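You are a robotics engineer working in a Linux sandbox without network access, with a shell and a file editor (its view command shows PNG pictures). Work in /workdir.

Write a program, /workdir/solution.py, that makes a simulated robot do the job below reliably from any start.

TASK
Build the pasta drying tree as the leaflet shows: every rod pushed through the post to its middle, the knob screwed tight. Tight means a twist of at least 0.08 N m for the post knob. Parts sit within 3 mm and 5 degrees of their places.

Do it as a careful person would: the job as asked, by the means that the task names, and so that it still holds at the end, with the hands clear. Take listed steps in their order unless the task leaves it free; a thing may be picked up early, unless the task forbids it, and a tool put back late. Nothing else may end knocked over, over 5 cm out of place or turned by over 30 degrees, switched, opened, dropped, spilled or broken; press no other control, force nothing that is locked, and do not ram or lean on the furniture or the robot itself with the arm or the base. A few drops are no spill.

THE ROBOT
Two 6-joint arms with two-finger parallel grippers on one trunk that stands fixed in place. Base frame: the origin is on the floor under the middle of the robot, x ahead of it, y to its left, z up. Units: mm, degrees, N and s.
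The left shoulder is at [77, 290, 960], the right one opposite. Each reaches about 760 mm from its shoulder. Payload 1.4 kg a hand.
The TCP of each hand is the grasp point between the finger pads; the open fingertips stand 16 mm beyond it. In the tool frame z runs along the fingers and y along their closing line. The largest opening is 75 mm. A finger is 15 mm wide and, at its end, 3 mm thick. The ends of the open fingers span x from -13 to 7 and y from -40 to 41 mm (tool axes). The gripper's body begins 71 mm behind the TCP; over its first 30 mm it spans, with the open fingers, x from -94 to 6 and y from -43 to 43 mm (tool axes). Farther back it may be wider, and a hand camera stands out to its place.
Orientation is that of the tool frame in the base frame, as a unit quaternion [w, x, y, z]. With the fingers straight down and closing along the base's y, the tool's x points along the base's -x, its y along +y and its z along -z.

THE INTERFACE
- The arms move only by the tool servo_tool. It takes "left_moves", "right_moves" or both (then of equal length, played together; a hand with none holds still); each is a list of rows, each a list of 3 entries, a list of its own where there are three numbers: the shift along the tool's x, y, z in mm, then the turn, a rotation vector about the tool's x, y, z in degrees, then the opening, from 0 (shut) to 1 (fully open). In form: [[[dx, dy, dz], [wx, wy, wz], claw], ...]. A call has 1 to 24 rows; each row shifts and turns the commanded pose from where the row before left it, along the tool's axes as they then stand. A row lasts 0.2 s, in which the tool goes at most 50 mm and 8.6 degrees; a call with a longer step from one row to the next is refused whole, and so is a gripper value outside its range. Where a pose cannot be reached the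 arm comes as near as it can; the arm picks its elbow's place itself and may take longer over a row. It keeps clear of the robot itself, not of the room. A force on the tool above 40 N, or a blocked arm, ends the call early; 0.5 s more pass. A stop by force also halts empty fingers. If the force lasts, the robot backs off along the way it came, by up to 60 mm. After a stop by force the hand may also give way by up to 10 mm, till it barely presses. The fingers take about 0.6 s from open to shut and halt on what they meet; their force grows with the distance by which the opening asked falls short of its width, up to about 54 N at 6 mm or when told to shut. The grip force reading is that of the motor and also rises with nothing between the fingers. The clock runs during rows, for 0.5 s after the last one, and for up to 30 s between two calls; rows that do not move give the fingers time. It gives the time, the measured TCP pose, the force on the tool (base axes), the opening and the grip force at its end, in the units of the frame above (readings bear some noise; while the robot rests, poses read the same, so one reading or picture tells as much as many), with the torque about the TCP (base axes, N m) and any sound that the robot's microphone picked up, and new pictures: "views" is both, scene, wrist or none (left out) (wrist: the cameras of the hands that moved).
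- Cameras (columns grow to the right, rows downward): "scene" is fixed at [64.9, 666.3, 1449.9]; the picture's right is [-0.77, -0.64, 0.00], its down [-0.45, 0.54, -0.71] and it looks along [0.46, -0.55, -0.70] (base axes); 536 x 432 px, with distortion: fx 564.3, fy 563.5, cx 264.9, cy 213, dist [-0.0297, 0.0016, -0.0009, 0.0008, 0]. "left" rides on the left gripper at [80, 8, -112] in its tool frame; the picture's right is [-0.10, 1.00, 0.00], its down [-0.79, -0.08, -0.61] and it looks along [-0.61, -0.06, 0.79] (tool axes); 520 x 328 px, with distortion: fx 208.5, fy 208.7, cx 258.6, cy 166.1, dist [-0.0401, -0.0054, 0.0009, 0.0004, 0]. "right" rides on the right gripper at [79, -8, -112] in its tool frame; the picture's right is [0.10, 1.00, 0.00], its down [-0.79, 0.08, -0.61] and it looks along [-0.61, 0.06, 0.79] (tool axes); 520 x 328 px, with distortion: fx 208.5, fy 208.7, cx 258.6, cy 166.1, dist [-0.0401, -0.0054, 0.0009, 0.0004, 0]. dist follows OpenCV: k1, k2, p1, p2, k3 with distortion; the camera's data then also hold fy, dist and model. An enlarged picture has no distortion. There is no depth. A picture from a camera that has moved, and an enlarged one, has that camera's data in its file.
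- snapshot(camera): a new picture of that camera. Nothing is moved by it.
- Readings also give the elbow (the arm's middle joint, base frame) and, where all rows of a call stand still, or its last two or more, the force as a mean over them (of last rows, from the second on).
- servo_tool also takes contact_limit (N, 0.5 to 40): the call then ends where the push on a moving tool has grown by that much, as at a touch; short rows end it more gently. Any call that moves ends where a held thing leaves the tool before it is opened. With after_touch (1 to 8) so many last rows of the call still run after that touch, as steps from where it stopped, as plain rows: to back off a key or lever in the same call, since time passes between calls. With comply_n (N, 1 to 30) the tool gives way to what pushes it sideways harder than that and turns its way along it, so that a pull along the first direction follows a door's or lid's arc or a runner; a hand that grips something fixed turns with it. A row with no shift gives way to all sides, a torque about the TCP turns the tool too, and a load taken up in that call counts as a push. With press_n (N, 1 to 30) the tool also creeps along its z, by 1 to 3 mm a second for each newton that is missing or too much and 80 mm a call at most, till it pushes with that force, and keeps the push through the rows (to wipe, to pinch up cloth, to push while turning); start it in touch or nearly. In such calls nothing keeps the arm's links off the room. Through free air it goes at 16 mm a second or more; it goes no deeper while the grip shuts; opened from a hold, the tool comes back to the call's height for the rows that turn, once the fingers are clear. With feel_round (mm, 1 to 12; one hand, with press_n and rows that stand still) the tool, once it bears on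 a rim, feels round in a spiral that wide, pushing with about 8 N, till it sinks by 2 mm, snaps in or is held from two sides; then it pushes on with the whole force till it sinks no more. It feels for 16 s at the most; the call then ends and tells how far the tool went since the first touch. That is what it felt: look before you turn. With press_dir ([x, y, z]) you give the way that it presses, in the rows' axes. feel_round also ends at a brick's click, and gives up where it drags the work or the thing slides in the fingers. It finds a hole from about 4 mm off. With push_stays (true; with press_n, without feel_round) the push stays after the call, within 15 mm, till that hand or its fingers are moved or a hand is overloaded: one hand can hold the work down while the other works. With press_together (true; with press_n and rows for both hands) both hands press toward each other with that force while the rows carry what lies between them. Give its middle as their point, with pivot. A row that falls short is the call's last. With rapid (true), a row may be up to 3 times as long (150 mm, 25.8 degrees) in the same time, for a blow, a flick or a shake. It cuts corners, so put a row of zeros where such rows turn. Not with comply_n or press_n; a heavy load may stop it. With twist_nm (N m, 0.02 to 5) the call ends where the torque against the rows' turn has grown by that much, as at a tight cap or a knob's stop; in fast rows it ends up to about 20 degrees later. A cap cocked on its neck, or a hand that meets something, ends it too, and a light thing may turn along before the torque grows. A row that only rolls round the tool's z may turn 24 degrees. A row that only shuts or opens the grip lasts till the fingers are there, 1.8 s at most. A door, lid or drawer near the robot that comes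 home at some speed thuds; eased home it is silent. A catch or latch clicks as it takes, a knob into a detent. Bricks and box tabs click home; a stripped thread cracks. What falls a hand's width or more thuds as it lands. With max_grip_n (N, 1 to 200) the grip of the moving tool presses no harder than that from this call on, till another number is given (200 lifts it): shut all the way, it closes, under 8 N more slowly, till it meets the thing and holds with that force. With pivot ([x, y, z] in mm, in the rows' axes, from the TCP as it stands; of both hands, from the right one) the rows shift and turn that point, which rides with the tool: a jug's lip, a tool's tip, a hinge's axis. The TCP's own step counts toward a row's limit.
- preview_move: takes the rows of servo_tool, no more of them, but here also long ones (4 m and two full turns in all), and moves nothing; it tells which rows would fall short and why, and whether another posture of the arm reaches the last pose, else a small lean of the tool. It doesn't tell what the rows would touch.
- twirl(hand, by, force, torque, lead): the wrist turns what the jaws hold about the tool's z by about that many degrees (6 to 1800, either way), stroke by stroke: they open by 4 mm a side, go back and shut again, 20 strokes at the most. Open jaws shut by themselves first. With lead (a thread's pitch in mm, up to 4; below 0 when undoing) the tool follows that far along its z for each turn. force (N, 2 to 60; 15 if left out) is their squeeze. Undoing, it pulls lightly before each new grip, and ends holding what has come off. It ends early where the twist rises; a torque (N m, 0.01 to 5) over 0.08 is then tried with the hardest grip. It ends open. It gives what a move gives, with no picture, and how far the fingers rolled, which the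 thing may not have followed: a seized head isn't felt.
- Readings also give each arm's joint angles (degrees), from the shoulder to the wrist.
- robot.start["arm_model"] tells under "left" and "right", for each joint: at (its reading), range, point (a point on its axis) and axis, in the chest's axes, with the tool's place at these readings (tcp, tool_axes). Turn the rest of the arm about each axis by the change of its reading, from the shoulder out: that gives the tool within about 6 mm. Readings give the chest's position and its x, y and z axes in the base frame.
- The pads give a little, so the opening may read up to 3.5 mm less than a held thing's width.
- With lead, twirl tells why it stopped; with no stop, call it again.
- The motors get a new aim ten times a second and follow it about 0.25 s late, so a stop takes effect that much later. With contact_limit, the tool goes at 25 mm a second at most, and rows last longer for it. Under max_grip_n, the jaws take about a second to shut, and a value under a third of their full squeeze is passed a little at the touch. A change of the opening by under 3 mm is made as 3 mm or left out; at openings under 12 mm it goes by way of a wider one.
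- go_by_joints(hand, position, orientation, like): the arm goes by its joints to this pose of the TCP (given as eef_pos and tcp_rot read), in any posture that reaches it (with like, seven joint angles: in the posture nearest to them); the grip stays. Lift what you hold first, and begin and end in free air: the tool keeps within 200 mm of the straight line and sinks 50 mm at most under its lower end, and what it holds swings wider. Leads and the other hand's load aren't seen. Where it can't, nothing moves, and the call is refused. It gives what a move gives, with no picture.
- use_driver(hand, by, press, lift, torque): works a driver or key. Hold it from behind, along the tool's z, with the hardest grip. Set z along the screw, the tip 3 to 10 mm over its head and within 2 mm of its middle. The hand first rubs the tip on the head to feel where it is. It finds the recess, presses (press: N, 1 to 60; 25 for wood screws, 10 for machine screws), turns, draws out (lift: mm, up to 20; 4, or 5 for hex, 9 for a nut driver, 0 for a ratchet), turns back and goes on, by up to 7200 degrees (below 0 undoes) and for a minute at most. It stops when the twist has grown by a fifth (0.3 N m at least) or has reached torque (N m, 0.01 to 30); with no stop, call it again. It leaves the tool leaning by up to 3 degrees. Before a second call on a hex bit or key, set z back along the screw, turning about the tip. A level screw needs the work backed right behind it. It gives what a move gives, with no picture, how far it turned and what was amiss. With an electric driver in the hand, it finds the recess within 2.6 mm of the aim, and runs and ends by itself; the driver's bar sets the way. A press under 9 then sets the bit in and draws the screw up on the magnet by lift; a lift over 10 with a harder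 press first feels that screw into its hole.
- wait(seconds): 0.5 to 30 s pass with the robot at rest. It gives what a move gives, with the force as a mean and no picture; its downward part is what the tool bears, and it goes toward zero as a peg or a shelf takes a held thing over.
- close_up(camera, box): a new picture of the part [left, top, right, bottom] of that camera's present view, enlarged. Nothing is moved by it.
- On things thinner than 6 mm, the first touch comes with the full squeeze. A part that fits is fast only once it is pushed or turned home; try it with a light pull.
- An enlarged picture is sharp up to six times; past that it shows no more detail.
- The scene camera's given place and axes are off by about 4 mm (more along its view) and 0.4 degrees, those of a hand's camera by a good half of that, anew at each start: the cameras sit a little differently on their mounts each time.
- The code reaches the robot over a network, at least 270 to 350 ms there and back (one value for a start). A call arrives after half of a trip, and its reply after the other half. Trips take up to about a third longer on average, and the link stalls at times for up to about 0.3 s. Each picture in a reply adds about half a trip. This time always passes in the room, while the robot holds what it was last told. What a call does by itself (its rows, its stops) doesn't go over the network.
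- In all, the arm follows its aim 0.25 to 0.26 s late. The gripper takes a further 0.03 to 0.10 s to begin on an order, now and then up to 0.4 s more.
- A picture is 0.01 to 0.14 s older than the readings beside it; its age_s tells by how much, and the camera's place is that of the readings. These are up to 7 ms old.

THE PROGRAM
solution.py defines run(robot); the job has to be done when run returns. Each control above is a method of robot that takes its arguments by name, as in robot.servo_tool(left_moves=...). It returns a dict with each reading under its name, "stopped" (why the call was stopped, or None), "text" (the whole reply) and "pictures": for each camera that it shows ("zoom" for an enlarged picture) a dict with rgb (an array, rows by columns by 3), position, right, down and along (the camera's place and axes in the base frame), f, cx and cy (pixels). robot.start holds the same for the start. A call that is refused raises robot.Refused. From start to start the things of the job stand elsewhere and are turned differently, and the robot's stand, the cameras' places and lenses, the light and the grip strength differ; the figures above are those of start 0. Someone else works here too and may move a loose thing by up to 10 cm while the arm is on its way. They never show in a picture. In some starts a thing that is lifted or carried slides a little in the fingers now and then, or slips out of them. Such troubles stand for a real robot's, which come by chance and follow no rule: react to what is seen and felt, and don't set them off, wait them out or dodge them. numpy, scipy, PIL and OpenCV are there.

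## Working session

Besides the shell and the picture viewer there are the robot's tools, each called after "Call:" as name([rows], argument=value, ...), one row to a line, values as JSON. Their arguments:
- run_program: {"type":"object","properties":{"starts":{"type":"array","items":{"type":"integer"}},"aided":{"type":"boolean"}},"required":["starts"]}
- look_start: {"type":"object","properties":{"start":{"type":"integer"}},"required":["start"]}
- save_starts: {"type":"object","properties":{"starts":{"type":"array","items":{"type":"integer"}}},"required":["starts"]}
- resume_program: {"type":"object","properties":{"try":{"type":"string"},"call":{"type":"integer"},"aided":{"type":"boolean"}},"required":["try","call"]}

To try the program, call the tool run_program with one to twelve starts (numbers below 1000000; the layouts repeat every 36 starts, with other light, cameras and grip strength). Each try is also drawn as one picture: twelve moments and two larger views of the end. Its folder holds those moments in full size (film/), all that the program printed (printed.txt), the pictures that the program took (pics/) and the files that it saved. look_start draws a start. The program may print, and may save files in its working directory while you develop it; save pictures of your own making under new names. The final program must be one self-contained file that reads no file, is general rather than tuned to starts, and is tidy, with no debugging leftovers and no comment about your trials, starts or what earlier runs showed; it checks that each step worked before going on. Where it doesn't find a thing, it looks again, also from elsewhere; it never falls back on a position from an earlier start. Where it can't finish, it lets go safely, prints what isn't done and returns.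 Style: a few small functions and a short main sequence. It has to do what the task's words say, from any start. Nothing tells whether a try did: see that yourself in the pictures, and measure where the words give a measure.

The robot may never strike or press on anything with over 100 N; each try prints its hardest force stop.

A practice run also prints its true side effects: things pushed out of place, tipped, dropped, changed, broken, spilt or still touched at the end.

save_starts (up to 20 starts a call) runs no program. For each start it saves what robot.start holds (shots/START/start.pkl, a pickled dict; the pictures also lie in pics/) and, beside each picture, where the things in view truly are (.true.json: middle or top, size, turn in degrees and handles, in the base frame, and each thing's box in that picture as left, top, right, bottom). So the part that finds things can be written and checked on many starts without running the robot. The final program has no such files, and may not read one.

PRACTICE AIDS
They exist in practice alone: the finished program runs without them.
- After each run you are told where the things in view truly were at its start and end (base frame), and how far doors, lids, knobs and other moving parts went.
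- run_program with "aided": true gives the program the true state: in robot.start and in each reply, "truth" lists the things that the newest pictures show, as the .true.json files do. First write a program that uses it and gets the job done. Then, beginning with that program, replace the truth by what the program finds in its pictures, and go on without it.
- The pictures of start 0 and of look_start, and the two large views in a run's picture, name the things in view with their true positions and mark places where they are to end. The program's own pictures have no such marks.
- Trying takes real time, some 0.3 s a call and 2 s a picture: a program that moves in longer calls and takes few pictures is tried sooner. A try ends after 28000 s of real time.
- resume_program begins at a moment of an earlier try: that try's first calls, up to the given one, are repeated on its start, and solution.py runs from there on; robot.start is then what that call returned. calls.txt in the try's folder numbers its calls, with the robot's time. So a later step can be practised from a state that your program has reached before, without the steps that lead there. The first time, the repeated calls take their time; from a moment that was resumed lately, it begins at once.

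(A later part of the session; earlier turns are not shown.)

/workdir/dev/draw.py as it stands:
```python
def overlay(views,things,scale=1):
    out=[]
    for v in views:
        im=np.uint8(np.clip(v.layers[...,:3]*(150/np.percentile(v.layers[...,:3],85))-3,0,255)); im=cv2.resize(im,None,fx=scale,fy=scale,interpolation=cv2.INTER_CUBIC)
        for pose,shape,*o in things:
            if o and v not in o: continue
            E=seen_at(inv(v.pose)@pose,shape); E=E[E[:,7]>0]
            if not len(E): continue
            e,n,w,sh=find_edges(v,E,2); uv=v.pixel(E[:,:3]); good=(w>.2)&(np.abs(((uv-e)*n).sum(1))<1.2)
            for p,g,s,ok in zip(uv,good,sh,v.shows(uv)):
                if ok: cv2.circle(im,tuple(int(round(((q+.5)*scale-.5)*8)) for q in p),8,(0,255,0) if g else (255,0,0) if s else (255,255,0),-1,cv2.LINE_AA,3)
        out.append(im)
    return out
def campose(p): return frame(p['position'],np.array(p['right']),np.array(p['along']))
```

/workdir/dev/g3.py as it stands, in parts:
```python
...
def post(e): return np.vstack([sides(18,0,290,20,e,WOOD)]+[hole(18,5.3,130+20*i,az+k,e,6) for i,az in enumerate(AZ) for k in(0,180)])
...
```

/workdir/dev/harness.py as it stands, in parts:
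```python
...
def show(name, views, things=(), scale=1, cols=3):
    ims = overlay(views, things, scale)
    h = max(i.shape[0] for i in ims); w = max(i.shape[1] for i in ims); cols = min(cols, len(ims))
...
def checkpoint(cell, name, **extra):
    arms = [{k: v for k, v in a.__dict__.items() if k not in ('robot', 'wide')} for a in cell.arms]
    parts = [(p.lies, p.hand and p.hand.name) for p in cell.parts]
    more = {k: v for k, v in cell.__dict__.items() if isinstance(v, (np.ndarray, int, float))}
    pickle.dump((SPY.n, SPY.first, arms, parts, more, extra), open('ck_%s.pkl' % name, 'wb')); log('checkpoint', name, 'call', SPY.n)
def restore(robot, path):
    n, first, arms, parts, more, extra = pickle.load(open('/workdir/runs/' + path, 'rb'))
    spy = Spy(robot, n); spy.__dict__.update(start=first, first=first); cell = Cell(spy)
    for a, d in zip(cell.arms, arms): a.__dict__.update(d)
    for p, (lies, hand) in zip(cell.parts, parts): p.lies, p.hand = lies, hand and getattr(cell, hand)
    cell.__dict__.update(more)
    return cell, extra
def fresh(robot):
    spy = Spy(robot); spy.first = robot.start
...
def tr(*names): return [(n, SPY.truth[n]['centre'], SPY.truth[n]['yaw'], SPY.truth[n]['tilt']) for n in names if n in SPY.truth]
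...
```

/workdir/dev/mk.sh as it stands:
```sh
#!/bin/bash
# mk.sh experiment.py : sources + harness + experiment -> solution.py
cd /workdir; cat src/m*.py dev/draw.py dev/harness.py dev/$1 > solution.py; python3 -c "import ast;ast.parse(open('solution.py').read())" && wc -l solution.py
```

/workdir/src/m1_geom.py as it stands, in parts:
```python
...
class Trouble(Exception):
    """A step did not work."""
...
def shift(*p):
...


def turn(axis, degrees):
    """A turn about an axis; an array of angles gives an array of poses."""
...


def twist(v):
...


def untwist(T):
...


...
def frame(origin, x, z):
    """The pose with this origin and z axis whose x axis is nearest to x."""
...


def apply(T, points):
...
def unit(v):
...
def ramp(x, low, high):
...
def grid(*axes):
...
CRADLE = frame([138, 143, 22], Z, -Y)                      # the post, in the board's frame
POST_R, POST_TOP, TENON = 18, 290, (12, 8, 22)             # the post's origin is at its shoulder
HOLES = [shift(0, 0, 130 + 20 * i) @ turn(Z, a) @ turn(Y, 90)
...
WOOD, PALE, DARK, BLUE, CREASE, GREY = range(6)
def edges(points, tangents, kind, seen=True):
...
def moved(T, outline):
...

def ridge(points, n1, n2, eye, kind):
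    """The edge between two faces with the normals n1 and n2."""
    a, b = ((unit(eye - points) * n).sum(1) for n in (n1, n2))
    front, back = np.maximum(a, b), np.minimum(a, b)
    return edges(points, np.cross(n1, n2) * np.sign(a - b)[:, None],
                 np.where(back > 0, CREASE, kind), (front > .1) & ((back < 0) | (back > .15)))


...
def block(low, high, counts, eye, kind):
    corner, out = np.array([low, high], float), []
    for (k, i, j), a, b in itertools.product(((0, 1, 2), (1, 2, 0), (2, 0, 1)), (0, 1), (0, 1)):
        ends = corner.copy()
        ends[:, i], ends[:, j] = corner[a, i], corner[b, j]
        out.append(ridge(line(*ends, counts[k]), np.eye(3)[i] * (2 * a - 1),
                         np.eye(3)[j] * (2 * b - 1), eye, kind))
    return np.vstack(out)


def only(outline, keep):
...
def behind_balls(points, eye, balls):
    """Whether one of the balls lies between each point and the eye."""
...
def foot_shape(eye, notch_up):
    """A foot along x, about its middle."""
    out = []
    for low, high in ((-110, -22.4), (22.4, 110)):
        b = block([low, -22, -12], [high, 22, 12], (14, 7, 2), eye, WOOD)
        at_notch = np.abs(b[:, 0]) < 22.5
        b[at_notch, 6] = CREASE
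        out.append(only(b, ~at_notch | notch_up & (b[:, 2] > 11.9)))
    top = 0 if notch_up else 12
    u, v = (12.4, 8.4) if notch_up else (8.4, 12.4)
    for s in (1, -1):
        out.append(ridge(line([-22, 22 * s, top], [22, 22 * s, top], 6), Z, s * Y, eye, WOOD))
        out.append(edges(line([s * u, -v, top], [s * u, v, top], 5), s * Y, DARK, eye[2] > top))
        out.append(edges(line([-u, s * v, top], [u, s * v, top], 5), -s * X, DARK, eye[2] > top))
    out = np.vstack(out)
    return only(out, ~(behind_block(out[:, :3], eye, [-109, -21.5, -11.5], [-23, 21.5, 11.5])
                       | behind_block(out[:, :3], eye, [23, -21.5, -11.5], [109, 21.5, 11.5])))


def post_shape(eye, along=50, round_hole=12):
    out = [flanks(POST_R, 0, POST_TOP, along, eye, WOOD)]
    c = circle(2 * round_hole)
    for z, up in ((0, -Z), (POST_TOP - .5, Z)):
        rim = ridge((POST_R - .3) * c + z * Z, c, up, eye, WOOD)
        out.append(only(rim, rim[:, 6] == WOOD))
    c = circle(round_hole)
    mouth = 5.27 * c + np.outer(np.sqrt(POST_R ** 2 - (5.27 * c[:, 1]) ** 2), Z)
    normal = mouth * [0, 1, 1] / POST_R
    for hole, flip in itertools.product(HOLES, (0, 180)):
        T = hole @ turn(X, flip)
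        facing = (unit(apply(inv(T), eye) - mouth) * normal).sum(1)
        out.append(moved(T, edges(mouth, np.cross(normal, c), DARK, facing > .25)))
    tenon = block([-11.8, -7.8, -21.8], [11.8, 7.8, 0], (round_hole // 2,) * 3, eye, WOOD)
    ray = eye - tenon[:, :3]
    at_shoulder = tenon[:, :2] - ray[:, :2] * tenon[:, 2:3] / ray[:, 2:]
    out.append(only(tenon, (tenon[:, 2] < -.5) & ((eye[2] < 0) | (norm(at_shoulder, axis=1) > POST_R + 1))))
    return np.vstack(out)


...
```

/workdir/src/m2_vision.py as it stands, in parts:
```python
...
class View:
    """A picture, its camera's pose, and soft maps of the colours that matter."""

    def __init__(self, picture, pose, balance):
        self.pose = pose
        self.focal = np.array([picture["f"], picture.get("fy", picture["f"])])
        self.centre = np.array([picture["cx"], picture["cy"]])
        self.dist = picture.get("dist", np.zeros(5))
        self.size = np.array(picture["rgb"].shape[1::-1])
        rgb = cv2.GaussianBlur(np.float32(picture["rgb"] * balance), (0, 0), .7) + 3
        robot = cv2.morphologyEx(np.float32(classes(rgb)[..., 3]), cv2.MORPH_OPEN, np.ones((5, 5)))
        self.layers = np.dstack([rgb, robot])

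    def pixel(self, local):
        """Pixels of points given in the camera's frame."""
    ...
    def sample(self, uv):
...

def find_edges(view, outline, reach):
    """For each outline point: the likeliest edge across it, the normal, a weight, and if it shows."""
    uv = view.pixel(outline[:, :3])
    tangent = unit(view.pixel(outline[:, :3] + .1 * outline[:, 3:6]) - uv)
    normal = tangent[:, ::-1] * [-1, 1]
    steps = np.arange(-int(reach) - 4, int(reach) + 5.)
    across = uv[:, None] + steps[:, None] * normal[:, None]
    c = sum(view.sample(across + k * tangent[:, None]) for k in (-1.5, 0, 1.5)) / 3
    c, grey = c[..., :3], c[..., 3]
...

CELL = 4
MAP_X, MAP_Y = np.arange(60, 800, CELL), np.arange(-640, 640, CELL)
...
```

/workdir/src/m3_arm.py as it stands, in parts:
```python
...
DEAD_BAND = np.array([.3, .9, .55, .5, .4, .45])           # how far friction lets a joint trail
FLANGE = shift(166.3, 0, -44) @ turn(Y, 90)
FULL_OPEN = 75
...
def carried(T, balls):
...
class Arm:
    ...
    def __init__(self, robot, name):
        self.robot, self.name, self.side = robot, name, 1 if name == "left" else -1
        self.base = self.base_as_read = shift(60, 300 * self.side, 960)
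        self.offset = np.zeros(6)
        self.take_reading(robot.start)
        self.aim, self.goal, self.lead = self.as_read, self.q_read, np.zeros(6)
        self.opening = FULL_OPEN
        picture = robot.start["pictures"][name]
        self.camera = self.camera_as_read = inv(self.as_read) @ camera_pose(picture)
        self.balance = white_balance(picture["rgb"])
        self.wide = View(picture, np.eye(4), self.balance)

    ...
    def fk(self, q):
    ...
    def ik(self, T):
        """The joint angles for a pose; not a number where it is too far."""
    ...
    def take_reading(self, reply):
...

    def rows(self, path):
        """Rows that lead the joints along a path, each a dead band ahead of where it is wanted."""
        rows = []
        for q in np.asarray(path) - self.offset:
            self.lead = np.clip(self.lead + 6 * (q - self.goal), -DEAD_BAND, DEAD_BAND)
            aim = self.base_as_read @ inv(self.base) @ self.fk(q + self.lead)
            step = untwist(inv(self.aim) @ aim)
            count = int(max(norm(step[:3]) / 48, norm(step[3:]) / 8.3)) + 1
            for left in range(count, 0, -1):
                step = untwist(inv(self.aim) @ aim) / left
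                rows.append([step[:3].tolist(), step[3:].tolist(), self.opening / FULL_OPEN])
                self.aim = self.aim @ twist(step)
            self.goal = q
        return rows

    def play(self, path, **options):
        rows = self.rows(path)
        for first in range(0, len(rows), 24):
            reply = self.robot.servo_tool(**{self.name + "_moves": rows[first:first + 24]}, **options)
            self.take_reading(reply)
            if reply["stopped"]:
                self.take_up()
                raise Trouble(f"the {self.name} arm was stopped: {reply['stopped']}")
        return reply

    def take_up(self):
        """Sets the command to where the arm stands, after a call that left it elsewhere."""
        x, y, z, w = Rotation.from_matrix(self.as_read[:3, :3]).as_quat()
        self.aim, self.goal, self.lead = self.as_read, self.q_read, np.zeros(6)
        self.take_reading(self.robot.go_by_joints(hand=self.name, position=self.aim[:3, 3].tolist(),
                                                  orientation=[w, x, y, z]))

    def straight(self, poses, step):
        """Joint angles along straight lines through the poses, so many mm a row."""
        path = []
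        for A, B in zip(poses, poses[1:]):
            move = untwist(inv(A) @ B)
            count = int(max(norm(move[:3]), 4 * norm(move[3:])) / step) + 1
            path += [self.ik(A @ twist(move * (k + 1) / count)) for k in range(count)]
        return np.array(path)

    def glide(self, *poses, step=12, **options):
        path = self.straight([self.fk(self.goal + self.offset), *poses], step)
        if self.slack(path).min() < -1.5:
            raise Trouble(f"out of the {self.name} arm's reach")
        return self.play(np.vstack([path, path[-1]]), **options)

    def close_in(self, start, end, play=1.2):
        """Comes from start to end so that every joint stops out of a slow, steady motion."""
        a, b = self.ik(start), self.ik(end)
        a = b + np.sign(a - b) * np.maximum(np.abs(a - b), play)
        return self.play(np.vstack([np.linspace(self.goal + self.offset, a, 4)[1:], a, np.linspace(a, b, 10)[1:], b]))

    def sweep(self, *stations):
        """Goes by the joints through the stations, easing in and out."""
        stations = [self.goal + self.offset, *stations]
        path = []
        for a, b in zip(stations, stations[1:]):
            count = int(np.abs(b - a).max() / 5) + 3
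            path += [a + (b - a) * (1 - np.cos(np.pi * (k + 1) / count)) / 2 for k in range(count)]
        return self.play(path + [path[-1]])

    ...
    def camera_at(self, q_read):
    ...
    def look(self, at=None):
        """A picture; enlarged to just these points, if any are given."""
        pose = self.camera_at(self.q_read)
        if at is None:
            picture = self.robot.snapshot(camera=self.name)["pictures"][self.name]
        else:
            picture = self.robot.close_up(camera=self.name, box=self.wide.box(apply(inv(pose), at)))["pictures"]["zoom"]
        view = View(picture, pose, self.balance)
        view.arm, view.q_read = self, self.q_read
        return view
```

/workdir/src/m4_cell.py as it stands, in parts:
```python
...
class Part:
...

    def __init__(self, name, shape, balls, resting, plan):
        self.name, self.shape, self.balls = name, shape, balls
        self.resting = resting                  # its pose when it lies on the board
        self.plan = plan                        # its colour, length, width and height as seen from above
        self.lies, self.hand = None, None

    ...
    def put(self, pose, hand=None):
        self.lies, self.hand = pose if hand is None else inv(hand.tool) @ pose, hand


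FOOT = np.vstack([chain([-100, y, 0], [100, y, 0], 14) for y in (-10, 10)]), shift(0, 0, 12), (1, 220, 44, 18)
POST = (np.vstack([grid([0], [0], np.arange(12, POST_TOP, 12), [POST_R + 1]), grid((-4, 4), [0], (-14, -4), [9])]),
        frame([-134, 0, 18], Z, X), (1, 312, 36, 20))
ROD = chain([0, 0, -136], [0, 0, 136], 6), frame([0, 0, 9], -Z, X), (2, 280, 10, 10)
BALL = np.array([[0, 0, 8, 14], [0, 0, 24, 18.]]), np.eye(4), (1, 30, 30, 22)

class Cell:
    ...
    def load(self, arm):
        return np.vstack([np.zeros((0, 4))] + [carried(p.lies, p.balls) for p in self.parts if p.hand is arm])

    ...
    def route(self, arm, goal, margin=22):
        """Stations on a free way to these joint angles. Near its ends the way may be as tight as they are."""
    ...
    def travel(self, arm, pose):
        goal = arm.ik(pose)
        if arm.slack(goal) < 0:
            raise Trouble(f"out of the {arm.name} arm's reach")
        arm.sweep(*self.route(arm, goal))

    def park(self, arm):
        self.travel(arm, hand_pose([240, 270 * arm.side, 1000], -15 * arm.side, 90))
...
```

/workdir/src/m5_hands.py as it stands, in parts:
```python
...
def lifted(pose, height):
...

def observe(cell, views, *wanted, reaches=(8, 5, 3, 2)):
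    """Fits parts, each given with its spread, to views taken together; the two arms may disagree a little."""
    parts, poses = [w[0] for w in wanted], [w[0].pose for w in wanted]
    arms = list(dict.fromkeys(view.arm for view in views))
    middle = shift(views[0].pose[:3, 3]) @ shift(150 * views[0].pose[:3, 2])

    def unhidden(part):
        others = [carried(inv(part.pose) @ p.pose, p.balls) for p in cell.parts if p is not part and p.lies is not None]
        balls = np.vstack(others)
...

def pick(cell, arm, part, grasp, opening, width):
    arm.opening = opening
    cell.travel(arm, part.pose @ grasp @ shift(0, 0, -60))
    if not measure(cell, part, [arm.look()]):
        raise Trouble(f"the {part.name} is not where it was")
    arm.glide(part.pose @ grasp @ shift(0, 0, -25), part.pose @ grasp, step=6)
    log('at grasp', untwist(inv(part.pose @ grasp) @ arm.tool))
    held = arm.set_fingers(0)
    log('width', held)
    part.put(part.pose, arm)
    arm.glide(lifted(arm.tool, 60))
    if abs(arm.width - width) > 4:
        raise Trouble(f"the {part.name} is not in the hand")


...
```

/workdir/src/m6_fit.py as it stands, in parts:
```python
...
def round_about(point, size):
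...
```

View /workdir/pics/a.png

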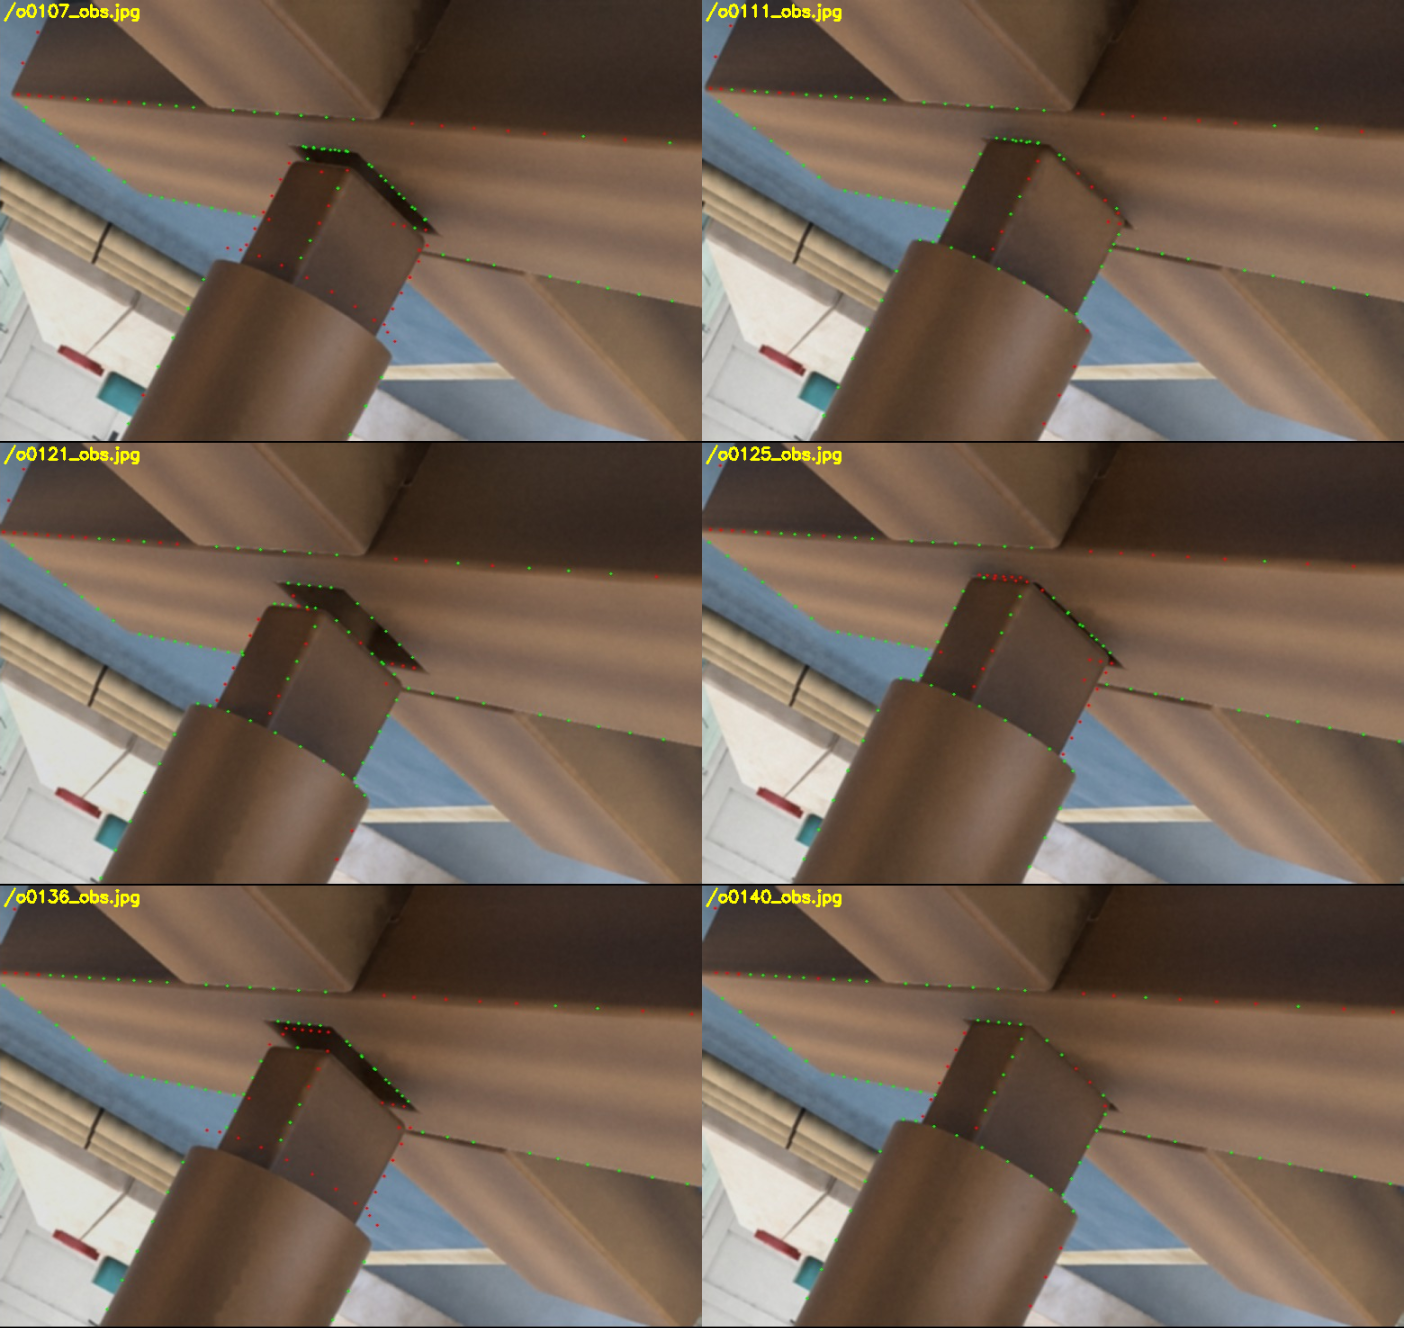

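```bash
cd /workdir; python3 - <<'EOF'
p='src/m1_geom.py'; s=open(p).read()
s=s.replace('''def ridge(points, n1, n2, eye, kind):
    """The edge between two faces with the normals n1 and n2."""
    a, b = ((unit(eye - points) * n).sum(1) for n in (n1, n2))
    front, back = np.maximum(a, b), np.minimum(a, b)
    return edges(points, np.cross(n1, n2) * np.sign(a - b)[:, None],
                 np.where(back > 0, CREASE, kind), (front > .1) & ((back < 0) | (back > .15)))
''','''def ridge(points, n1, n2, eye, kind, radius=0):
    """The edge, rounded to a radius, between two faces with the normals n1 and n2."""
    a, b = ((unit(eye - points) * n).sum(1, keepdims=True) for n in (n1, n2))
    front, back = np.maximum(a, b)[:, 0], np.minimum(a, b)[:, 0]
    bulge = unit(np.where(a * b > 0, n1 + n2, n1 * np.abs(b) + n2 * np.abs(a)))
    return edges(points + radius * (bulge - n1 - n2), np.cross(n1, n2) * np.sign(a - b),
                 np.where(back > 0, CREASE, kind), (front > .1) & ((back < 0) | (back > .15)))
''')
s=s.replace('''                         np.eye(3)[j] * (2 * b - 1), eye, kind))''','''                         np.eye(3)[j] * (2 * b - 1), eye, kind, ROUNDING))''')
s=s.replace('''Z, s * Y, eye, WOOD))''','''Z, s * Y, eye, WOOD, ROUNDING))''')
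s=s.replace('''        rim = ridge((POST_R - .3) * c + z * Z, c, up, eye, WOOD)''','''        rim = ridge(POST_R * c + z * Z, c, up, eye, WOOD, ROUNDING)''')
s=s.replace('''(POST_TOP - .5, Z)''','''(POST_TOP, Z)''')
s=s.replace('''block([-11.8, -7.8, -21.8], [11.8, 7.8, 0],''','''block([-12, -8, -TENON], [12, 8, 0],''')
s=s.replace('''POST_R, POST_TOP, TENON = 18, 290, (12, 8, 22)             # the post's origin is at its shoulder''','''POST_R, POST_TOP, TENON = 18, 290, 22                      # the post's origin is at its shoulder
ROUNDING = 1                                               # of the wood's edges''')
s=s.replace("at_notch & notch_up","at_notch & notch_up").replace("(b[:, 2] > 11.9)","(b[:, 2] > 10.9)").replace("at_notch = np.abs(b[:, 0]) < 22.5","at_notch = np.abs(b[:, 0]) < 23.5")
s=s.replace('''[-109, -21.5, -11.5], [-23, 21.5, 11.5]''','''[-109, -21, -11], [-23.5, 21, 11]''').replace('''[23, -21.5, -11.5], [109, 21.5, 11.5]''','''[23.5, -21, -11], [109, 21, 11]''')
open(p,'w').write(s)

p='src/m2_vision.py'; s=open(p).read()
s=s.replace('''    def __init__(self, picture, pose, balance):
        self.pose = pose
''','''    def __init__(self, picture, pose, balance, zoom=1):
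        self.pose, self.zoom = pose, zoom
''')
a=s.index('def find_edges'); b=s.index('CELL = 4')
s=s[:a]+'''def common_shift(score, steps, normal, reach):
    """How far across itself each point of an outline moves when the whole is shifted onto the most edges."""
    ticks = np.linspace(-1.2 * reach, 1.2 * reach, 25)
    shifts = grid(ticks, ticks)
    votes = cv2.GaussianBlur(np.float32(np.minimum(score, 4)), (0, 1), max(1, reach / 8))
    index = np.clip(normal @ shifts.T - steps[0], 0, len(steps) - 1).round().astype(int)
    total = np.take_along_axis(votes, index, 1).sum(0) * np.exp(-.15 * (shifts ** 2).sum(1) / reach ** 2)
    return normal @ shifts[total.argmax()]


def find_edges(view, outline, reach):
    """For each outline point: the likeliest edge across it, the normal, a weight, and if it shows."""
    uv = view.pixel(outline[:, :3])
    tangent = unit(view.pixel(outline[:, :3] + .1 * outline[:, 3:6]) - uv)
    normal = tangent[:, ::-1] * [-1, 1]
    steps = np.arange(-int(1.4 * reach) - 4, int(1.4 * reach) + 5.)
    across = uv[:, None] + steps[:, None] * normal[:, None]
    c = sum(view.sample(across + k * tangent[:, None]) for k in (-1.5, 0, 1.5)) / 3
    c, grey = c[..., :3], c[..., 3]
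    slope, steps = norm(c[:, 4:-2] - c[:, 2:-4], axis=2), steps[3:-3]
    warm, light = np.log(c[..., 0] / c[..., 2]), np.log(c.sum(2))
    inner, outer = warm[:, 1:-5], warm[:, 5:-1]
    darker, clear = light[:, 5:-1] - light[:, 1:-5], 1 - grey[:, 6:]
    likely = np.choose(outline[:, 6:7].astype(int), [
        ramp(inner, -.15, .2) * ramp(inner - outer + np.abs(darker), 0, .15) * clear,
        ramp(inner, 0, .2) * ramp(inner - outer - darker, 0, .2) * clear,
        ramp(darker, .1, .4) * ramp(np.maximum(inner, outer), .1, .3),
        ramp(-inner, .1, .25) * ramp(outer - inner, .1, .4),
        .5 * ramp(np.minimum(inner, outer), .2, .4),
        grey[:, :-6] * clear])
    inside = (outline[:, 7] > 0) & (outline[:, 2] > 20) & view.shows(uv)
    peak = (slope >= np.roll(slope, 1, 1)) & (slope > np.roll(slope, -1, 1))
    score = peak * np.sqrt(slope) * likely * inside[:, None]
    middle, width = (common_shift(score, steps, normal, reach)[:, None], reach / 2) if reach > 4 else (0, reach)
    score = (score * np.exp(-.5 * ((steps - middle) / width) ** 2))[:, 1:-1]
    rows, best = np.arange(len(uv)), score.argmax(1) + 1
    a, b, c = (slope[rows, best + k] for k in (-1, 0, 1))
    offset = steps[best] + np.clip(.5 * (a - c) / np.minimum(a - 2 * b + c, -1e-6), -.5, .5)
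    hidden = grey[:, len(steps) // 2:len(steps) // 2 + 7].max(1) > .7
    weight = ramp(b * likely[rows, best], 4, 20) * (score.max(1) > 0)
    return uv + offset[:, None] * normal, normal, weight, inside & ~hidden


class Fit:
    """Parameters x that lay the things of a model on the edges in some views.

    model(x) lists (pose, shape) pairs, or (pose, shape, view, ...) for what only some views show.
    x is drawn to zero with the given spread; reaches are the search widths in unenlarged pixels.
    """

    def __init__(self, views, model, spread, reaches):
        self.x = np.zeros(len(spread))
        prior = np.diag(1 / np.square(np.array(spread, float)))
        for reach in reaches:
            r, weight, shows, widths, J = self.linearise(views, model, reach)
            step = np.zeros(len(spread))
            for scale in np.geomspace(widths / (1 if reach > 4 else 2), np.maximum(.6, widths / 8), 6):
                w = weight / (1 + ((r + J @ step) / scale) ** 2) ** 2
                self.information = J.T @ (J * w[:, None]) + prior
                step = -np.linalg.solve(self.information, J.T @ (w * r) + prior @ self.x)
            self.x = self.x + step
        self.good = (weight > .2) & (np.abs(r + J @ step) < 1.2)
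        self.count, self.shows = self.good.sum(), shows | self.good
        self.share = self.count / max(1, self.shows.sum())
        self.poses = [thing[0] for thing in model(self.x)]

    def linearise(self, views, model, reach):
        nudged = [model(self.x + d) for d in 1e-3 * np.eye(len(self.x))]
        out, self.owner = [], []
        for view, (k, (pose, shape, *only_in)) in itertools.product(views, enumerate(model(self.x))):
            if only_in and view not in only_in:
                continue
            to_camera, pixels, blur = inv(view.pose), max(2, reach * view.zoom), np.hypot(.95, .3 * view.zoom)
            outline = shape(inv(to_camera @ pose)[:3, 3])
            outline = outline[(outline[:, 7] > 0) | (np.arange(len(outline)) == 0)]
            edge, normal, weight, shows = find_edges(view, moved(to_camera @ pose, outline), pixels)
            r = [((view.pixel(apply(to_camera @ T, outline[:, :3])) - edge) * normal).sum(1) * (weight > 0) / blur
                 for T in [pose] + [things[k][0] for things in nudged]]
            slopes = (np.column_stack(r[1:]) - r[0][:, None]) / 1e-3
            out.append((r[0], weight, shows, np.full(len(weight), pixels / blur), slopes))
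            self.owner += [k] * len(weight)
        return [np.concatenate(column) for column in zip(*out)]

    def support(self, *things):
        """How many edge points of these things were found, and what share that is of those in view."""
        mine = np.isin(self.owner, things)
        return self.good[mine].sum(), self.good[mine].sum() / max(1, self.shows[mine].sum())


'''+s[b:]
open(p,'w').write(s)

p='src/m3_arm.py'; s=open(p).read()
s=s.replace('''        pose = self.camera_at(self.q_read)
        if at is None:''','''        pose = self.sight @ self.camera_at(self.q_read)
        if at is None:''')
s=s.replace('''        view = View(picture, pose, self.balance)
        view.arm, view.q_read = self, self.q_read''','''        view = View(picture, pose, self.balance, picture["f"] / self.wide.focal[0])
        view.arm, view.q_read, view.stop = self, self.q_read, (self.name, self.moves)''')
s=s.replace('''        self.opening = FULL_OPEN
''','''        self.opening = FULL_OPEN
        self.moves, self.sight = 0, np.eye(4)       # sight: how far its pictures from here are known to be off
''')
s=s.replace('''        rows = self.rows(path)
''','''        rows = self.rows(path)
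        self.moves, self.sight = self.moves + 1, np.eye(4)
''')
open(p,'w').write(s)

p='src/m5_hands.py'; s=open(p).read()
a=s.index('def observe'); b=s.index('def pick')
s=s[:a]+'''def unhidden(cell, part):
    """A part's outline without what the other parts hide."""
    balls = np.vstack([carried(inv(part.pose) @ p.pose, p.balls)
                       for p in cell.parts if p is not part and p.lies is not None])

    def shape(eye):
        outline = part.shape(eye)
        return only(outline, ~behind_balls(outline[:, :3], eye, balls))
    return shape


def observe(cell, views, *wanted, reaches=(9, 5, 3, 2, 1)):
    """Fits parts, each given with its spread, to views; those from other stops than the first may be a little off."""
    parts, spreads = zip(*wanted)
    things = [(part.pose, unhidden(cell, part)) for part in parts]
    stops = [[view for view in views if view.stop == stop] for stop in dict.fromkeys(view.stop for view in views)]
    middles = [stop[0].pose @ shift(0, 0, 150) for stop in stops[1:]]

    def errors(x):
        return [np.eye(4)] + [T @ twist(v) @ inv(T) for T, v in zip(middles, x.reshape(-1, 6)[len(parts):])]

    def model(x):
        return [(error @ pose @ twist(v), shape, *stop) for stop, error in zip(stops, errors(x))
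                for (pose, shape), v in zip(things, x.reshape(-1, 6))]

    fit = Fit(views, model, np.ravel(spreads + ((3, 3, 3, .5, .5, .5),) * len(middles)), reaches)
    log('observe', [p.name for p in parts], fit.x.round(1).tolist(), [(int(a), round(float(b), 2)) for a, b in map(fit.support, range(len(fit.poses)))]) #dev
    show('obs', views, model(fit.x), 1.5) #dev
    for part, pose in zip(parts, fit.poses):
        part.put(pose, part.hand)
    for stop, error in zip(stops, errors(fit.x)):
        for view in stop:
            view.pose = inv(error) @ view.pose
        if stop[0].stop[1] == stop[0].arm.moves:
            stop[0].arm.sight = inv(error) @ stop[0].arm.sight
    return fit


'''+s[b:]
open(p,'w').write(s)
EOF
cat >> dev/lib.py <<'EOF'
class Replay:
    """feeds recorded replies to an experiment offline"""
    Refused=type('Refused',(Exception,),{})
    def __init__(s,L): s.L=L; s.start=L[0][2]; s.i=0
    def __getattr__(s,name):
        if name.startswith('__'): raise AttributeError(name)
        def f(**k):
            s.i+=1; assert s.L[s.i][0]==name,(s.i,name,s.L[s.i][0]); return s.L[s.i][2]
        return f
exec(open('/workdir/dev/harness.py').read())
def offline(run,ck,start=None):
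    """cell restored from a checkpoint + generator of (call, view) with the arms' readings kept current"""
    L=load(run,start); os.makedirs('/tmp/off',exist_ok=True); os.chdir('/tmp/off'); os.system('rm -f /tmp/off/*')
    cell,x=restore(Replay(L),ck); n0=SPY.n
    def gen():
        for i,(n,k,r,t) in enumerate(L[1:]):
            SPY.n=n0+i+1
            if 'left_eef_pos' in r:
                for a in cell.arms:
                    if a.name+'_moves' in k or k.get('hand')==a.name: a.take_reading(r); a.moves+=1; a.sight=np.eye(4)
            else:
                a=getattr(cell,k['camera']); p=list(r['pictures'].values())[0]
                v=View(p,a.sight@a.camera_at(a.q_read),a.balance,p['f']/a.wide.focal[0]); v.arm,v.q_read,v.stop=a,a.q_read,(a.name,a.moves); yield v
    return cell,x,gen()
def log(*a): print('[%d]'%SPY.n,*a)
EOF
cd dev; cat > t20.py <<'EOF'
from lib import *
cell,x,G=offline(17,'016_start0/ck_post.pkl'); cross,post=cell.cross,cell.post
base = shift(0, 0, 12) @ turn(Z, 90 + x['spin'])
def rel(): return untwist(inv(cross.pose @ base) @ post.pose @ shift(0, 0, -22))
next(G); V=[next(G),next(G)]
observe(cell,V,(cross,(4,4,2,.5,.5,2)),(post,(3,3,3,1.5,1.5,3))); log(rel())
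for k in range(15):
    V=[next(G) for _ in range(3)]; r0=rel(); t=time.time()
    observe(cell,V,(cross,(2,2,1,.3,.3,1)),(post,(1,1,1,.5,.5,1))); print('      ',r0,rel(),'%.1f s'%(time.time()-t))
EOF
python3 t20.py | cut -c1-250
```

```text
[94] observe ['cross foot', 'post'] [0.5, -0.8, 1.5, 0.0, -0.1, 0.3, 0.1, -0.6, 0.2, 0.0, -0.4, 0.0, 0.0, -1.3, 1.4, -0.4, -0.2, -0.4] [(20, 0.87), (63, 0.78), (85, 0.87), (89, 0.95)]
[94] [ 7.43 -2.97  0.59 -0.61 -3.38 -0.52]
[97] observe ['cross foot', 'post'] [0.3, 0.2, -0.0, -0.1, -0.0, -0.1, -0.1, -0.1, -0.0, -0.0, -0.0, -0.1, 0.4, -0.3, 0.3, -0.3, -0.4, 0.0] [(19, 0.83), (63, 0.79), (146, 0.82), (134, 0.94)]
       [ 7.43 -2.97  0.59 -0.61 -3.38 -0.52] [ 7.66 -3.31  0.57 -0.63 -3.31 -0.5 ] 0.2 s
[107] observe ['cross foot', 'post'] [-0.6, 0.4, 0.3, -0.0, 0.0, -0.1, -0.2, -0.2, -0.0, -0.1, -0.0, -0.2, -1.9, 1.1, -0.7, -0.0, -0.2, -0.1] [(7, 1.0), (64, 0.79), (142, 0.82), (132, 0.94)]
       [-0.54  0.2   2.39 -0.17 -0.09  0.98] [-0.33  0.57  2.08 -0.2  -0.1   0.95] 0.2 s
[111] observe ['cross foot', 'post'] [-0.5, 1.8, -0.4, 0.0, -0.1, 0.0, 0.1, -0.0, 0.0, -0.0, 0.0, 0.0, -0.3, 0.4, -0.6, -0.0, -0.1, -0.1] [(11, 1.0), (61, 0.76), (125, 0.74), (129, 0.9)]
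       [-2.9   0.02 -0.91  0.05  0.94  1.29] [-0.98  0.53 -0.54 -0.08  0.94  1.27] 0.2 s
[115] observe ['cross foot', 'post'] [0.6, 0.7, 0.9, -0.0, 0.0, -0.0, -0.1, -0.0, -0.0, 0.0, 0.0, -0.1, 0.6, -0.5, 0.5, 0.1, -0.0, -0.1] [(0, 0.0), (65, 0.8), (158, 0.81), (116, 0.91)]
       [ 1.52  0.05 11.4  -0.35 -0.1   1.1 ] [ 2.22 -0.57 10.45 -0.33 -0.09  1.05] 0.2 s
[121] observe ['cross foot', 'post'] [1.1, 0.1, -0.3, -0.0, 0.1, -0.1, -0.1, -0.1, 0.0, -0.0, 0.0, 0.1, -1.3, 0.2, 0.6, 0.1, 0.0, -0.0] [(5, 1.0), (63, 0.76), (139, 0.79), (121, 0.91)]
       [-0.49 -0.09  3.24 -0.91 -0.32  1.57] [-0.48 -1.32  3.55 -0.88 -0.29  1.75] 0.2 s
[125] observe ['cross foot', 'post'] [0.1, 0.9, -0.4, -0.0, -0.0, 0.2, -0.0, -0.0, 0.0, -0.0, 0.0, -0.1, -0.6, 0.3, -0.6, 0.0, -0.0, -0.1] [(11, 1.0), (61, 0.76), (126, 0.75), (125, 0.89)]
       [-2.54 -0.75 -0.58 -0.61  0.58  1.83] [-1.62 -0.91 -0.16 -0.65  0.65  1.49] 0.2 s
[129] observe ['cross foot', 'post'] [0.3, 0.9, 0.6, 0.0, 0.0, 0.1, 0.1, 0.0, -0.0, 0.0, -0.1, -0.0, 0.2, -0.2, 0.6, 0.1, 0.1, 0.0] [(0, 0.0), (65, 0.8), (153, 0.79), (112, 0.91)]
       [ 0.26 -1.51 12.54 -1.   -0.08  1.42] [ 1.21 -1.84 11.91 -0.96 -0.16  1.31] 0.2 s
[136] observe ['cross foot', 'post'] [-0.2, -0.2, -0.4, -0.0, 0.1, -0.1, -0.1, -0.1, -0.0, -0.0, 0.0, 0.1, -0.8, 0.5, -0.4, 0.1, 0.0, -0.0] [(7, 1.0), (63, 0.79), (139, 0.81), (118, 0.87)]
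       [ 1.88 -0.03  2.4  -0.64 -0.45  1.47] [ 1.5  -0.03  2.74 -0.59 -0.42  1.62] 0.2 s
[140] observe ['cross foot', 'post'] [-0.3, -0.0, -0.3, -0.1, -0.0, 0.1, -0.0, -0.1, 0.0, -0.0, -0.0, -0.0, -0.1, 0.3, -0.4, 0.0, -0.1, -0.0] [(17, 1.0), (66, 0.8), (129, 0.78), (107, 0.88)]
       [ 0.21 -1.14 -1.65 -0.45  0.46  2.1 ] [ 0.15 -0.9  -1.38 -0.5   0.48  1.96] 0.2 s
[144] observe ['cross foot', 'post'] [0.3, 0.5, 0.6, -0.0, 0.0, 0.0, 0.1, 0.0, 0.0, -0.0, 0.0, -0.0, 0.3, -0.3, 0.5, 0.0, 0.0, -0.0] [(0, 0.0), (63, 0.77), (158, 0.81), (107, 0.89)]
       [ 1.9  -1.65 13.4  -0.7  -0.17  1.9 ] [ 2.5  -1.94 12.84 -0.72 -0.15  1.87] 0.2 s
[152] observe ['cross foot', 'post'] [-0.3, -0.0, -0.1, -0.0, 0.1, 0.0, -0.0, -0.0, -0.0, -0.0, 0.0, 0.1, -0.4, 0.4, -0.3, 0.1, 0.0, -0.0] [(8, 1.0), (62, 0.78), (139, 0.82), (125, 0.94)]
       [ 0.13  1.31  2.52 -0.75 -0.68  1.18] [ 0.06  1.53  2.61 -0.69 -0.62  1.25] 0.2 s
[156] observe ['cross foot', 'post'] [-0.4, -1.0, -0.4, 0.3, -0.0, -0.1, -0.3, -0.1, -0.1, 0.1, -0.3, 0.1, -0.1, 0.4, 0.6, 0.3, 0.1, -0.3] [(9, 1.0), (62, 0.77), (102, 0.63), (109, 0.82)]
       [-3.39  2.76 -0.5  -0.21  0.71  1.46] [-4.64  3.04 -0.26 -0.14  0.17  1.59] 0.2 s
[160] observe ['cross foot', 'post'] [0.3, 0.2, 0.5, 0.1, 0.0, -0.2, 0.1, 0.1, -0.0, 0.0, -0.1, 0.1, 0.6, -0.2, -0.1, 0.0, -0.0, -0.1] [(0, 0.0), (66, 0.8), (141, 0.74), (108, 0.86)]
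       [-1.38  1.38 11.93 -0.63 -1.01  1.63] [-1.08  1.17 11.42 -0.57 -1.14  1.85] 0.2 s
[167] observe ['cross foot', 'post'] [-0.4, 0.3, -0.1, 0.1, -0.0, 0.0, 0.0, -0.0, -0.3, -0.0, 0.0, 0.7, -0.3, 0.6, -0.6, 0.0, 0.1, 0.0] [(3, 0.75), (68, 0.81), (141, 0.77), (109, 0.84)]
       [-0.43 -3.09  5.67 -0.84 -0.78 -0.01] [-0.13 -2.75  5.53 -0.9  -0.81  0.61] 0.2 s
[171] observe ['cross foot', 'post'] [-0.4, 1.3, -0.3, -0.3, -0.1, 0.2, 0.0, -0.0, 0.0, -0.1, 0.2, 0.3, -0.1, 0.1, -1.0, -0.3, -0.2, 0.2] [(16, 1.0), (65, 0.79), (131, 0.8), (107, 0.89)]
       [-0.92 -2.63 -1.61 -0.7  -0.35  0.74] [ 0.35 -2.29 -1.27 -0.88  0.15  0.91] 0.2 s
```

```bash
cd /workdir; cat > dev/e10.py <<'EOF'
def goal(arm): return arm.fk(arm.goal + arm.offset)
@guarded
def run(robot):
    cell, x = restore(robot, '016_start0/ck_post.pkl'); arm, eye = cell.left, cell.right; post = cell.post
    G0 = lifted(goal(arm), 25); tip = post.lies @ shift(0, 0, -22); rng = np.random.default_rng(1)
    sign = np.sign(arm.ik(lifted(G0, 12)) - arm.ik(G0)); base = np.abs(arm.ik(lifted(G0, 12)) - arm.ik(G0)); log(sign * base)
    for play, n, wait in ((1.2, 9, 1), (1.2, 3, 1), (2, 2, 1), (2, 4, 1), (2, 8, 1), (3, 2, 1), (3, 4, 1), (3, 8, 1), (3, 14, 1), (2, 4, 4)):
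        E, Q = [], []
        for k in range(10):
            G = shift(rng.normal(0, 1, 3)) @ G0; b = arm.ik(G); a = b + sign * np.maximum(base, play)
            arm.play(np.vstack([np.linspace(arm.goal + arm.offset, a, 4)[1:], a, np.linspace(a, b, n + 1)[1:]] + [b] * wait))
            E.append(untwist(inv(G @ tip) @ arm.tool @ tip)); Q.append(arm.q - b)
        log(play, n, wait, 'mean', np.mean(E, 0), 'sd', np.std(E, 0), 'q sd', np.std(Q, 0))
EOF
dev/mk.sh e10.py
```

```text
1091 solution.py
```

Call:
resume_program(try="016_start0", call=91)

```text
start 0: the program ran to its end; ended at 543 s after 100 calls; force stops 0; side effects: pasta post is still touched; picture: runs/018_start0/film.png
truly, at the start (base frame, mm): lower foot middle [411.0, 28.0, 764.0], turned 4.0 degrees; cross foot middle [450.0, 241.0, 764.0], turned 10.0 degrees; drilled post middle [622.0, 46.0, 774.0], turned -138.0 degrees; drying rod middle [488.0, 398.0, 765.0], turned -1.0 degrees; drying rod middle [487.0, 358.0, 765.0], turned -1.0 degrees; drying rod middle [487.0, 318.0, 765.0], turned -1.0 degrees; drying rod middle [482.0, -152.0, 765.0], turned -1.0 degrees; drying rod middle [481.0, -192.0, 765.0], turned -1.0 degrees; drying rod middle [481.0, -232.0, 765.0], turned -1.0 degrees; drying rod middle [480.0, -272.0, 765.0], turned -1.0 degrees; drying rod middle [480.0, -312.0, 765.0], turned -1.0 degrees; post knob middle [397.0, -80.0, 771.0], turned 164.0 degrees; dowel board middle [484.0, 43.0, 757.0], turned -91.0 degrees
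truly, at the end (base frame, mm): lower foot middle [417.0, 43.0, 764.0], turned -30.0 degrees; cross foot middle [418.0, 43.0, 764.0], turned -120.0 degrees; drilled post middle [419.0, 39.0, 942.0], turned -26.0 degrees; drying rod middle [488.0, 398.0, 765.0], turned -1.0 degrees; drying rod middle [487.0, 358.0, 765.0], turned -1.0 degrees; drying rod middle [487.0, 318.0, 765.0], turned -1.0 degrees; drying rod middle [482.0, -152.0, 765.0], turned -1.0 degrees; drying rod middle [481.0, -192.0, 765.0], turned -1.0 degrees; drying rod middle [481.0, -232.0, 765.0], turned -1.0 degrees; drying rod middle [480.0, -272.0, 765.0], turned -1.0 degrees; drying rod middle [480.0, -312.0, 765.0], turned -1.0 degrees; post knob middle [397.0, -80.0, 771.0], turned 164.0 degrees; dowel board middle [484.0, 43.0, 757.0], turned -91.0 degrees; drying tree leaflet middle [810.0, 208.0, 873.0], turned -86.0 degrees
```

```bash
cd /workdir; cat runs/018_start0/log.txt | cut -c1-220
```

```text
[91] [ 0.   -2.83 -0.56  3.4   0.    0.  ]
[101] 1.2 9 1 mean [ 11.79  -2.9  -16.05  -1.04  -3.61  -0.38] sd [0.68 0.75 0.76 0.23 0.22 0.19] q sd [0.17 0.27 0.12 0.45 0.19 0.26]
[111] 1.2 3 1 mean [ 13.16  -2.72 -16.08  -1.4   -3.87  -0.58] sd [0.59 0.49 0.56 0.18 0.12 0.18] q sd [0.13 0.19 0.12 0.22 0.28 0.21]
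[121] 2 2 1 mean [ 12.86  -2.98 -15.57  -1.48  -3.85  -0.54] sd [0.72 0.59 0.73 0.15 0.16 0.09] q sd [0.16 0.2  0.17 0.23 0.25 0.16]
[131] 2 4 1 mean [ 12.76  -2.41 -15.1   -1.47  -3.8   -0.7 ] sd [0.41 0.71 0.77 0.08 0.12 0.12] q sd [0.11 0.2  0.11 0.3  0.15 0.1 ]
[141] 2 8 1 mean [ 12.54  -2.03 -14.76  -1.12  -3.71  -0.76] sd [0.39 0.82 0.24 0.22 0.15 0.12] q sd [0.11 0.09 0.09 0.26 0.17 0.28]
[151] 3 2 1 mean [ 13.22  -1.63 -14.96  -1.01  -3.93  -0.83] sd [0.86 1.06 0.71 0.16 0.15 0.13] q sd [0.16 0.26 0.21 0.32 0.23 0.21]
[161] 3 4 1 mean [ 11.66  -1.6  -14.79  -0.97  -3.8   -0.81] sd [0.62 0.85 0.63 0.21 0.21 0.12] q sd [0.15 0.17 0.14 0.27 0.25 0.23]
[171] 3 8 1 mean [ 12.71  -1.9  -14.48  -1.    -3.84  -0.8 ] sd [0.81 0.77 0.77 0.11 0.21 0.11] q sd [0.15 0.23 0.15 0.37 0.24 0.14]
[181] 3 14 1 mean [ 11.02  -1.13 -14.39  -1.08  -3.89  -1.04] sd [0.81 0.58 0.63 0.09 0.12 0.13] q sd [0.13 0.25 0.15 0.26 0.23 0.15]
[191] 2 4 4 mean [ 10.14  -0.72 -14.6   -1.38  -4.08  -1.32] sd [0.52 0.61 0.57 0.1  0.19 0.16] q sd [0.09 0.23 0.16 0.46 0.18 0.11]
```

```bash
cd /workdir; python3 - <<'EOF'
p='src/m3_arm.py'; s=open(p).read()
s=s.replace('''FLANGE = ''','''STIFFNESS = np.array([80, 80, 80, 10, 10, 10]) * np.radians(1)     # of the joints, in N m a degree
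FLANGE = ''',1)
s=s.replace('''        self.opening = FULL_OPEN
''','''        self.opening, self.holds = FULL_OPEN, None
''')
s=s.replace('''    def rows(self, path):
        """Rows that lead the joints along a path, each a dead band ahead of where it is wanted."""''','''    def sag(self, q):
        """How far each joint has to be set off to bear what the hand holds."""
        if self.holds is None:
            return np.zeros(6)
        heights = (self.fk(q + np.eye(7, 6)) @ self.holds.lies @ [*self.holds.balls[:, :3].mean(0), 1])[:, 2]
        return self.holds.weight * np.degrees(heights[:6] - heights[6]) / 1000 / STIFFNESS

    def rows(self, path):
        """Rows that lead the joints along a path, each a dead band ahead of where it is wanted."""''')
s=s.replace("self.fk(q + self.lead)","self.fk(q + self.lead + self.sag(q + self.offset))")
s=s.replace('''                self.take_up()
                raise''','''                self.aim, self.goal, self.lead = self.as_read, self.q_read, np.zeros(6)
                self.confirm()
                raise''')
a=s.index('    def take_up'); b=s.index('    def straight')
s=s[:a]+'''    def confirm(self):
        """States the commanded pose outright, for a long chain of steps drifts."""
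        x, y, z, w = Rotation.from_matrix(self.aim[:3, :3]).as_quat()
        self.take_reading(self.robot.go_by_joints(hand=self.name, position=self.aim[:3, 3].tolist(),
                                                  orientation=[w, x, y, z]))

    @property
    def wanted(self):
        return self.fk(self.goal + self.offset)

'''+s[b:]
s=s.replace("self.straight([self.fk(self.goal + self.offset), *poses], step)","self.straight([self.wanted, *poses], step)")
a=s.index('    def close_in'); b=s.index('    def sweep')
s=s[:a]+'''    def close_in(self, end, run_up):
        """Comes to a pose from a run-up in the joints, so that each stops out of a steady motion."""
        b = self.ik(end)
        out = np.linspace(self.goal + self.offset, b + run_up, 4)[1:]
        return self.play(np.vstack([out, np.linspace(b + run_up, b, 6), b]))

    def run_up(self, start, end):
        step = self.ik(start) - self.ik(end)
        return np.copysign(np.maximum(np.abs(step), 1.2), step)

'''+s[b:]
open(p,'w').write(s)
p='src/m4_cell.py'; s=open(p).read()
s=s.replace('''    def __init__(self, name, shape, balls, resting, plan):
        self.name, self.shape, self.balls = name, shape, balls
''','''    def __init__(self, name, shape, balls, weight, resting, plan):
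        self.name, self.shape, self.balls, self.weight = name, shape, balls, weight
''')
s=s.replace('''        self.lies, self.hand = pose if hand is None else inv(hand.tool) @ pose, hand
''','''        if self.hand:
            self.hand.holds = None
        self.lies, self.hand = pose, hand
        if hand:
            self.lies, hand.holds = inv(hand.tool) @ pose, self
''')
s=s.replace("for y in (-10, 10)]), shift","for y in (-10, 10)]), 1.5, shift").replace("        frame([-134, 0, 18], Z, X)","        2.1, frame([-134, 0, 18], Z, X)").replace("[0, 0, 136], 6), frame","[0, 0, 136], 6), .15, frame").replace("18.]]), np.eye(4)","18.]]), .15, np.eye(4)")
s=s.replace('''        return np.vstack([np.zeros((0, 4))] + [carried(p.lies, p.balls) for p in self.parts if p.hand is arm])''','''        return carried(arm.holds.lies, arm.holds.balls) if arm.holds else np.zeros((0, 4))''')
s=s.replace('''        arm.sweep(*self.route(arm, goal))
''','''        arm.sweep(*self.route(arm, goal))
        arm.confirm()
''')
open(p,'w').write(s)
p='dev/harness.py'; s=open(p).read()
s=s.replace("('robot', 'wide')","('robot', 'wide', 'holds')").replace("p.lies, p.hand = lies, hand and getattr(cell, hand)\n","\n        p.lies, p.hand = lies, hand and getattr(cell, hand)\n        if hand: p.hand.holds = p\n")
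open(p,'w').write(s)
EOF
cat >> src/m6_fit.py <<'EOF'


def engage(arm, part, nose, mouth, see, depth, tolerance, tries=12):
    """Brings the nose of a held part (a frame on it) into a mouth (a function that gives its frame) along their z."""
    def error():
        return untwist(inv(mouth()) @ part.pose @ nose)

    def tool_for(z):
        return mouth() @ shift(0, 0, z) @ inv(part.lies @ nose)

    run_up, lags = arm.run_up(tool_for(-14), tool_for(-3)), [untwist(inv(arm.tool) @ arm.wanted)]
    for _ in range(tries):
        for _ in range(6):
            arm.close_in(tool_for(-3) @ twist(np.mean(lags[-3:], 0)), run_up)
            lags.append(untwist(inv(arm.tool) @ arm.wanted))
            log('  by readings', error()) #dev
            if norm(error()[:2]) < tolerance:
                see()
                log('  by sight', error()) #dev
                if norm(error()[:2]) < tolerance:
                    break
        back = arm.wanted
        arm.glide(shift(mouth()[:3, 2] * (depth + 3)) @ back, step=3)
        see()
        log('pushed', error(), arm.force) #dev
        if error()[2] > depth / 3:
            return
        arm.glide(shift(mouth()[:3, 2] * -5) @ back, step=4)
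        see()
    raise Trouble(f"the {part.name} does not go in")
EOF
cat > dev/e11.py <<'EOF'
@guarded
def run(robot):
    cell, x = restore(robot, '016_start0/ck_post.pkl'); arm, eye = cell.left, cell.right; lower, cross, post = cell.lower, cell.cross, cell.post
    focus = lower.pose[:3, 3] + 22 * Z
    arm.glide(lifted(arm.tool, 15))
    def mouth(): return cross.pose @ shift(0, 0, 12) @ turn(Z, 90 + x['spin']) @ turn(X, 180)
    nose = shift(0, 0, -22) @ turn(X, 180)
    def see(s=1): observe(cell, [arm.look(), eye.look(), eye.look(round_about(focus, 36))], (cross, (2 * s, 2 * s, s, .3, .3, s)), (post, (s, s, s, .5 * s, .5 * s, s)))
    see(3)
    for k in range(6):
        engage(arm, post, nose, mouth, see, 15, 1)
        if k < 5: arm.glide(lifted(arm.wanted, 28), step=3); see()
    for k in range(3):
        r = arm.glide(lifted(arm.wanted, -8), step=3); see(); log('deeper', untwist(inv(mouth()) @ post.pose @ nose), arm.force, [l for l in r['text'].split('\n') if not l.startswith(('left', 'right', 'chest'))])
    checkpoint(cell, 'post_in', **x); log(tr('drilled post', 'cross foot', 'lower foot'))
EOF
dev/mk.sh e11.py
```

```text
1146 solution.py
```

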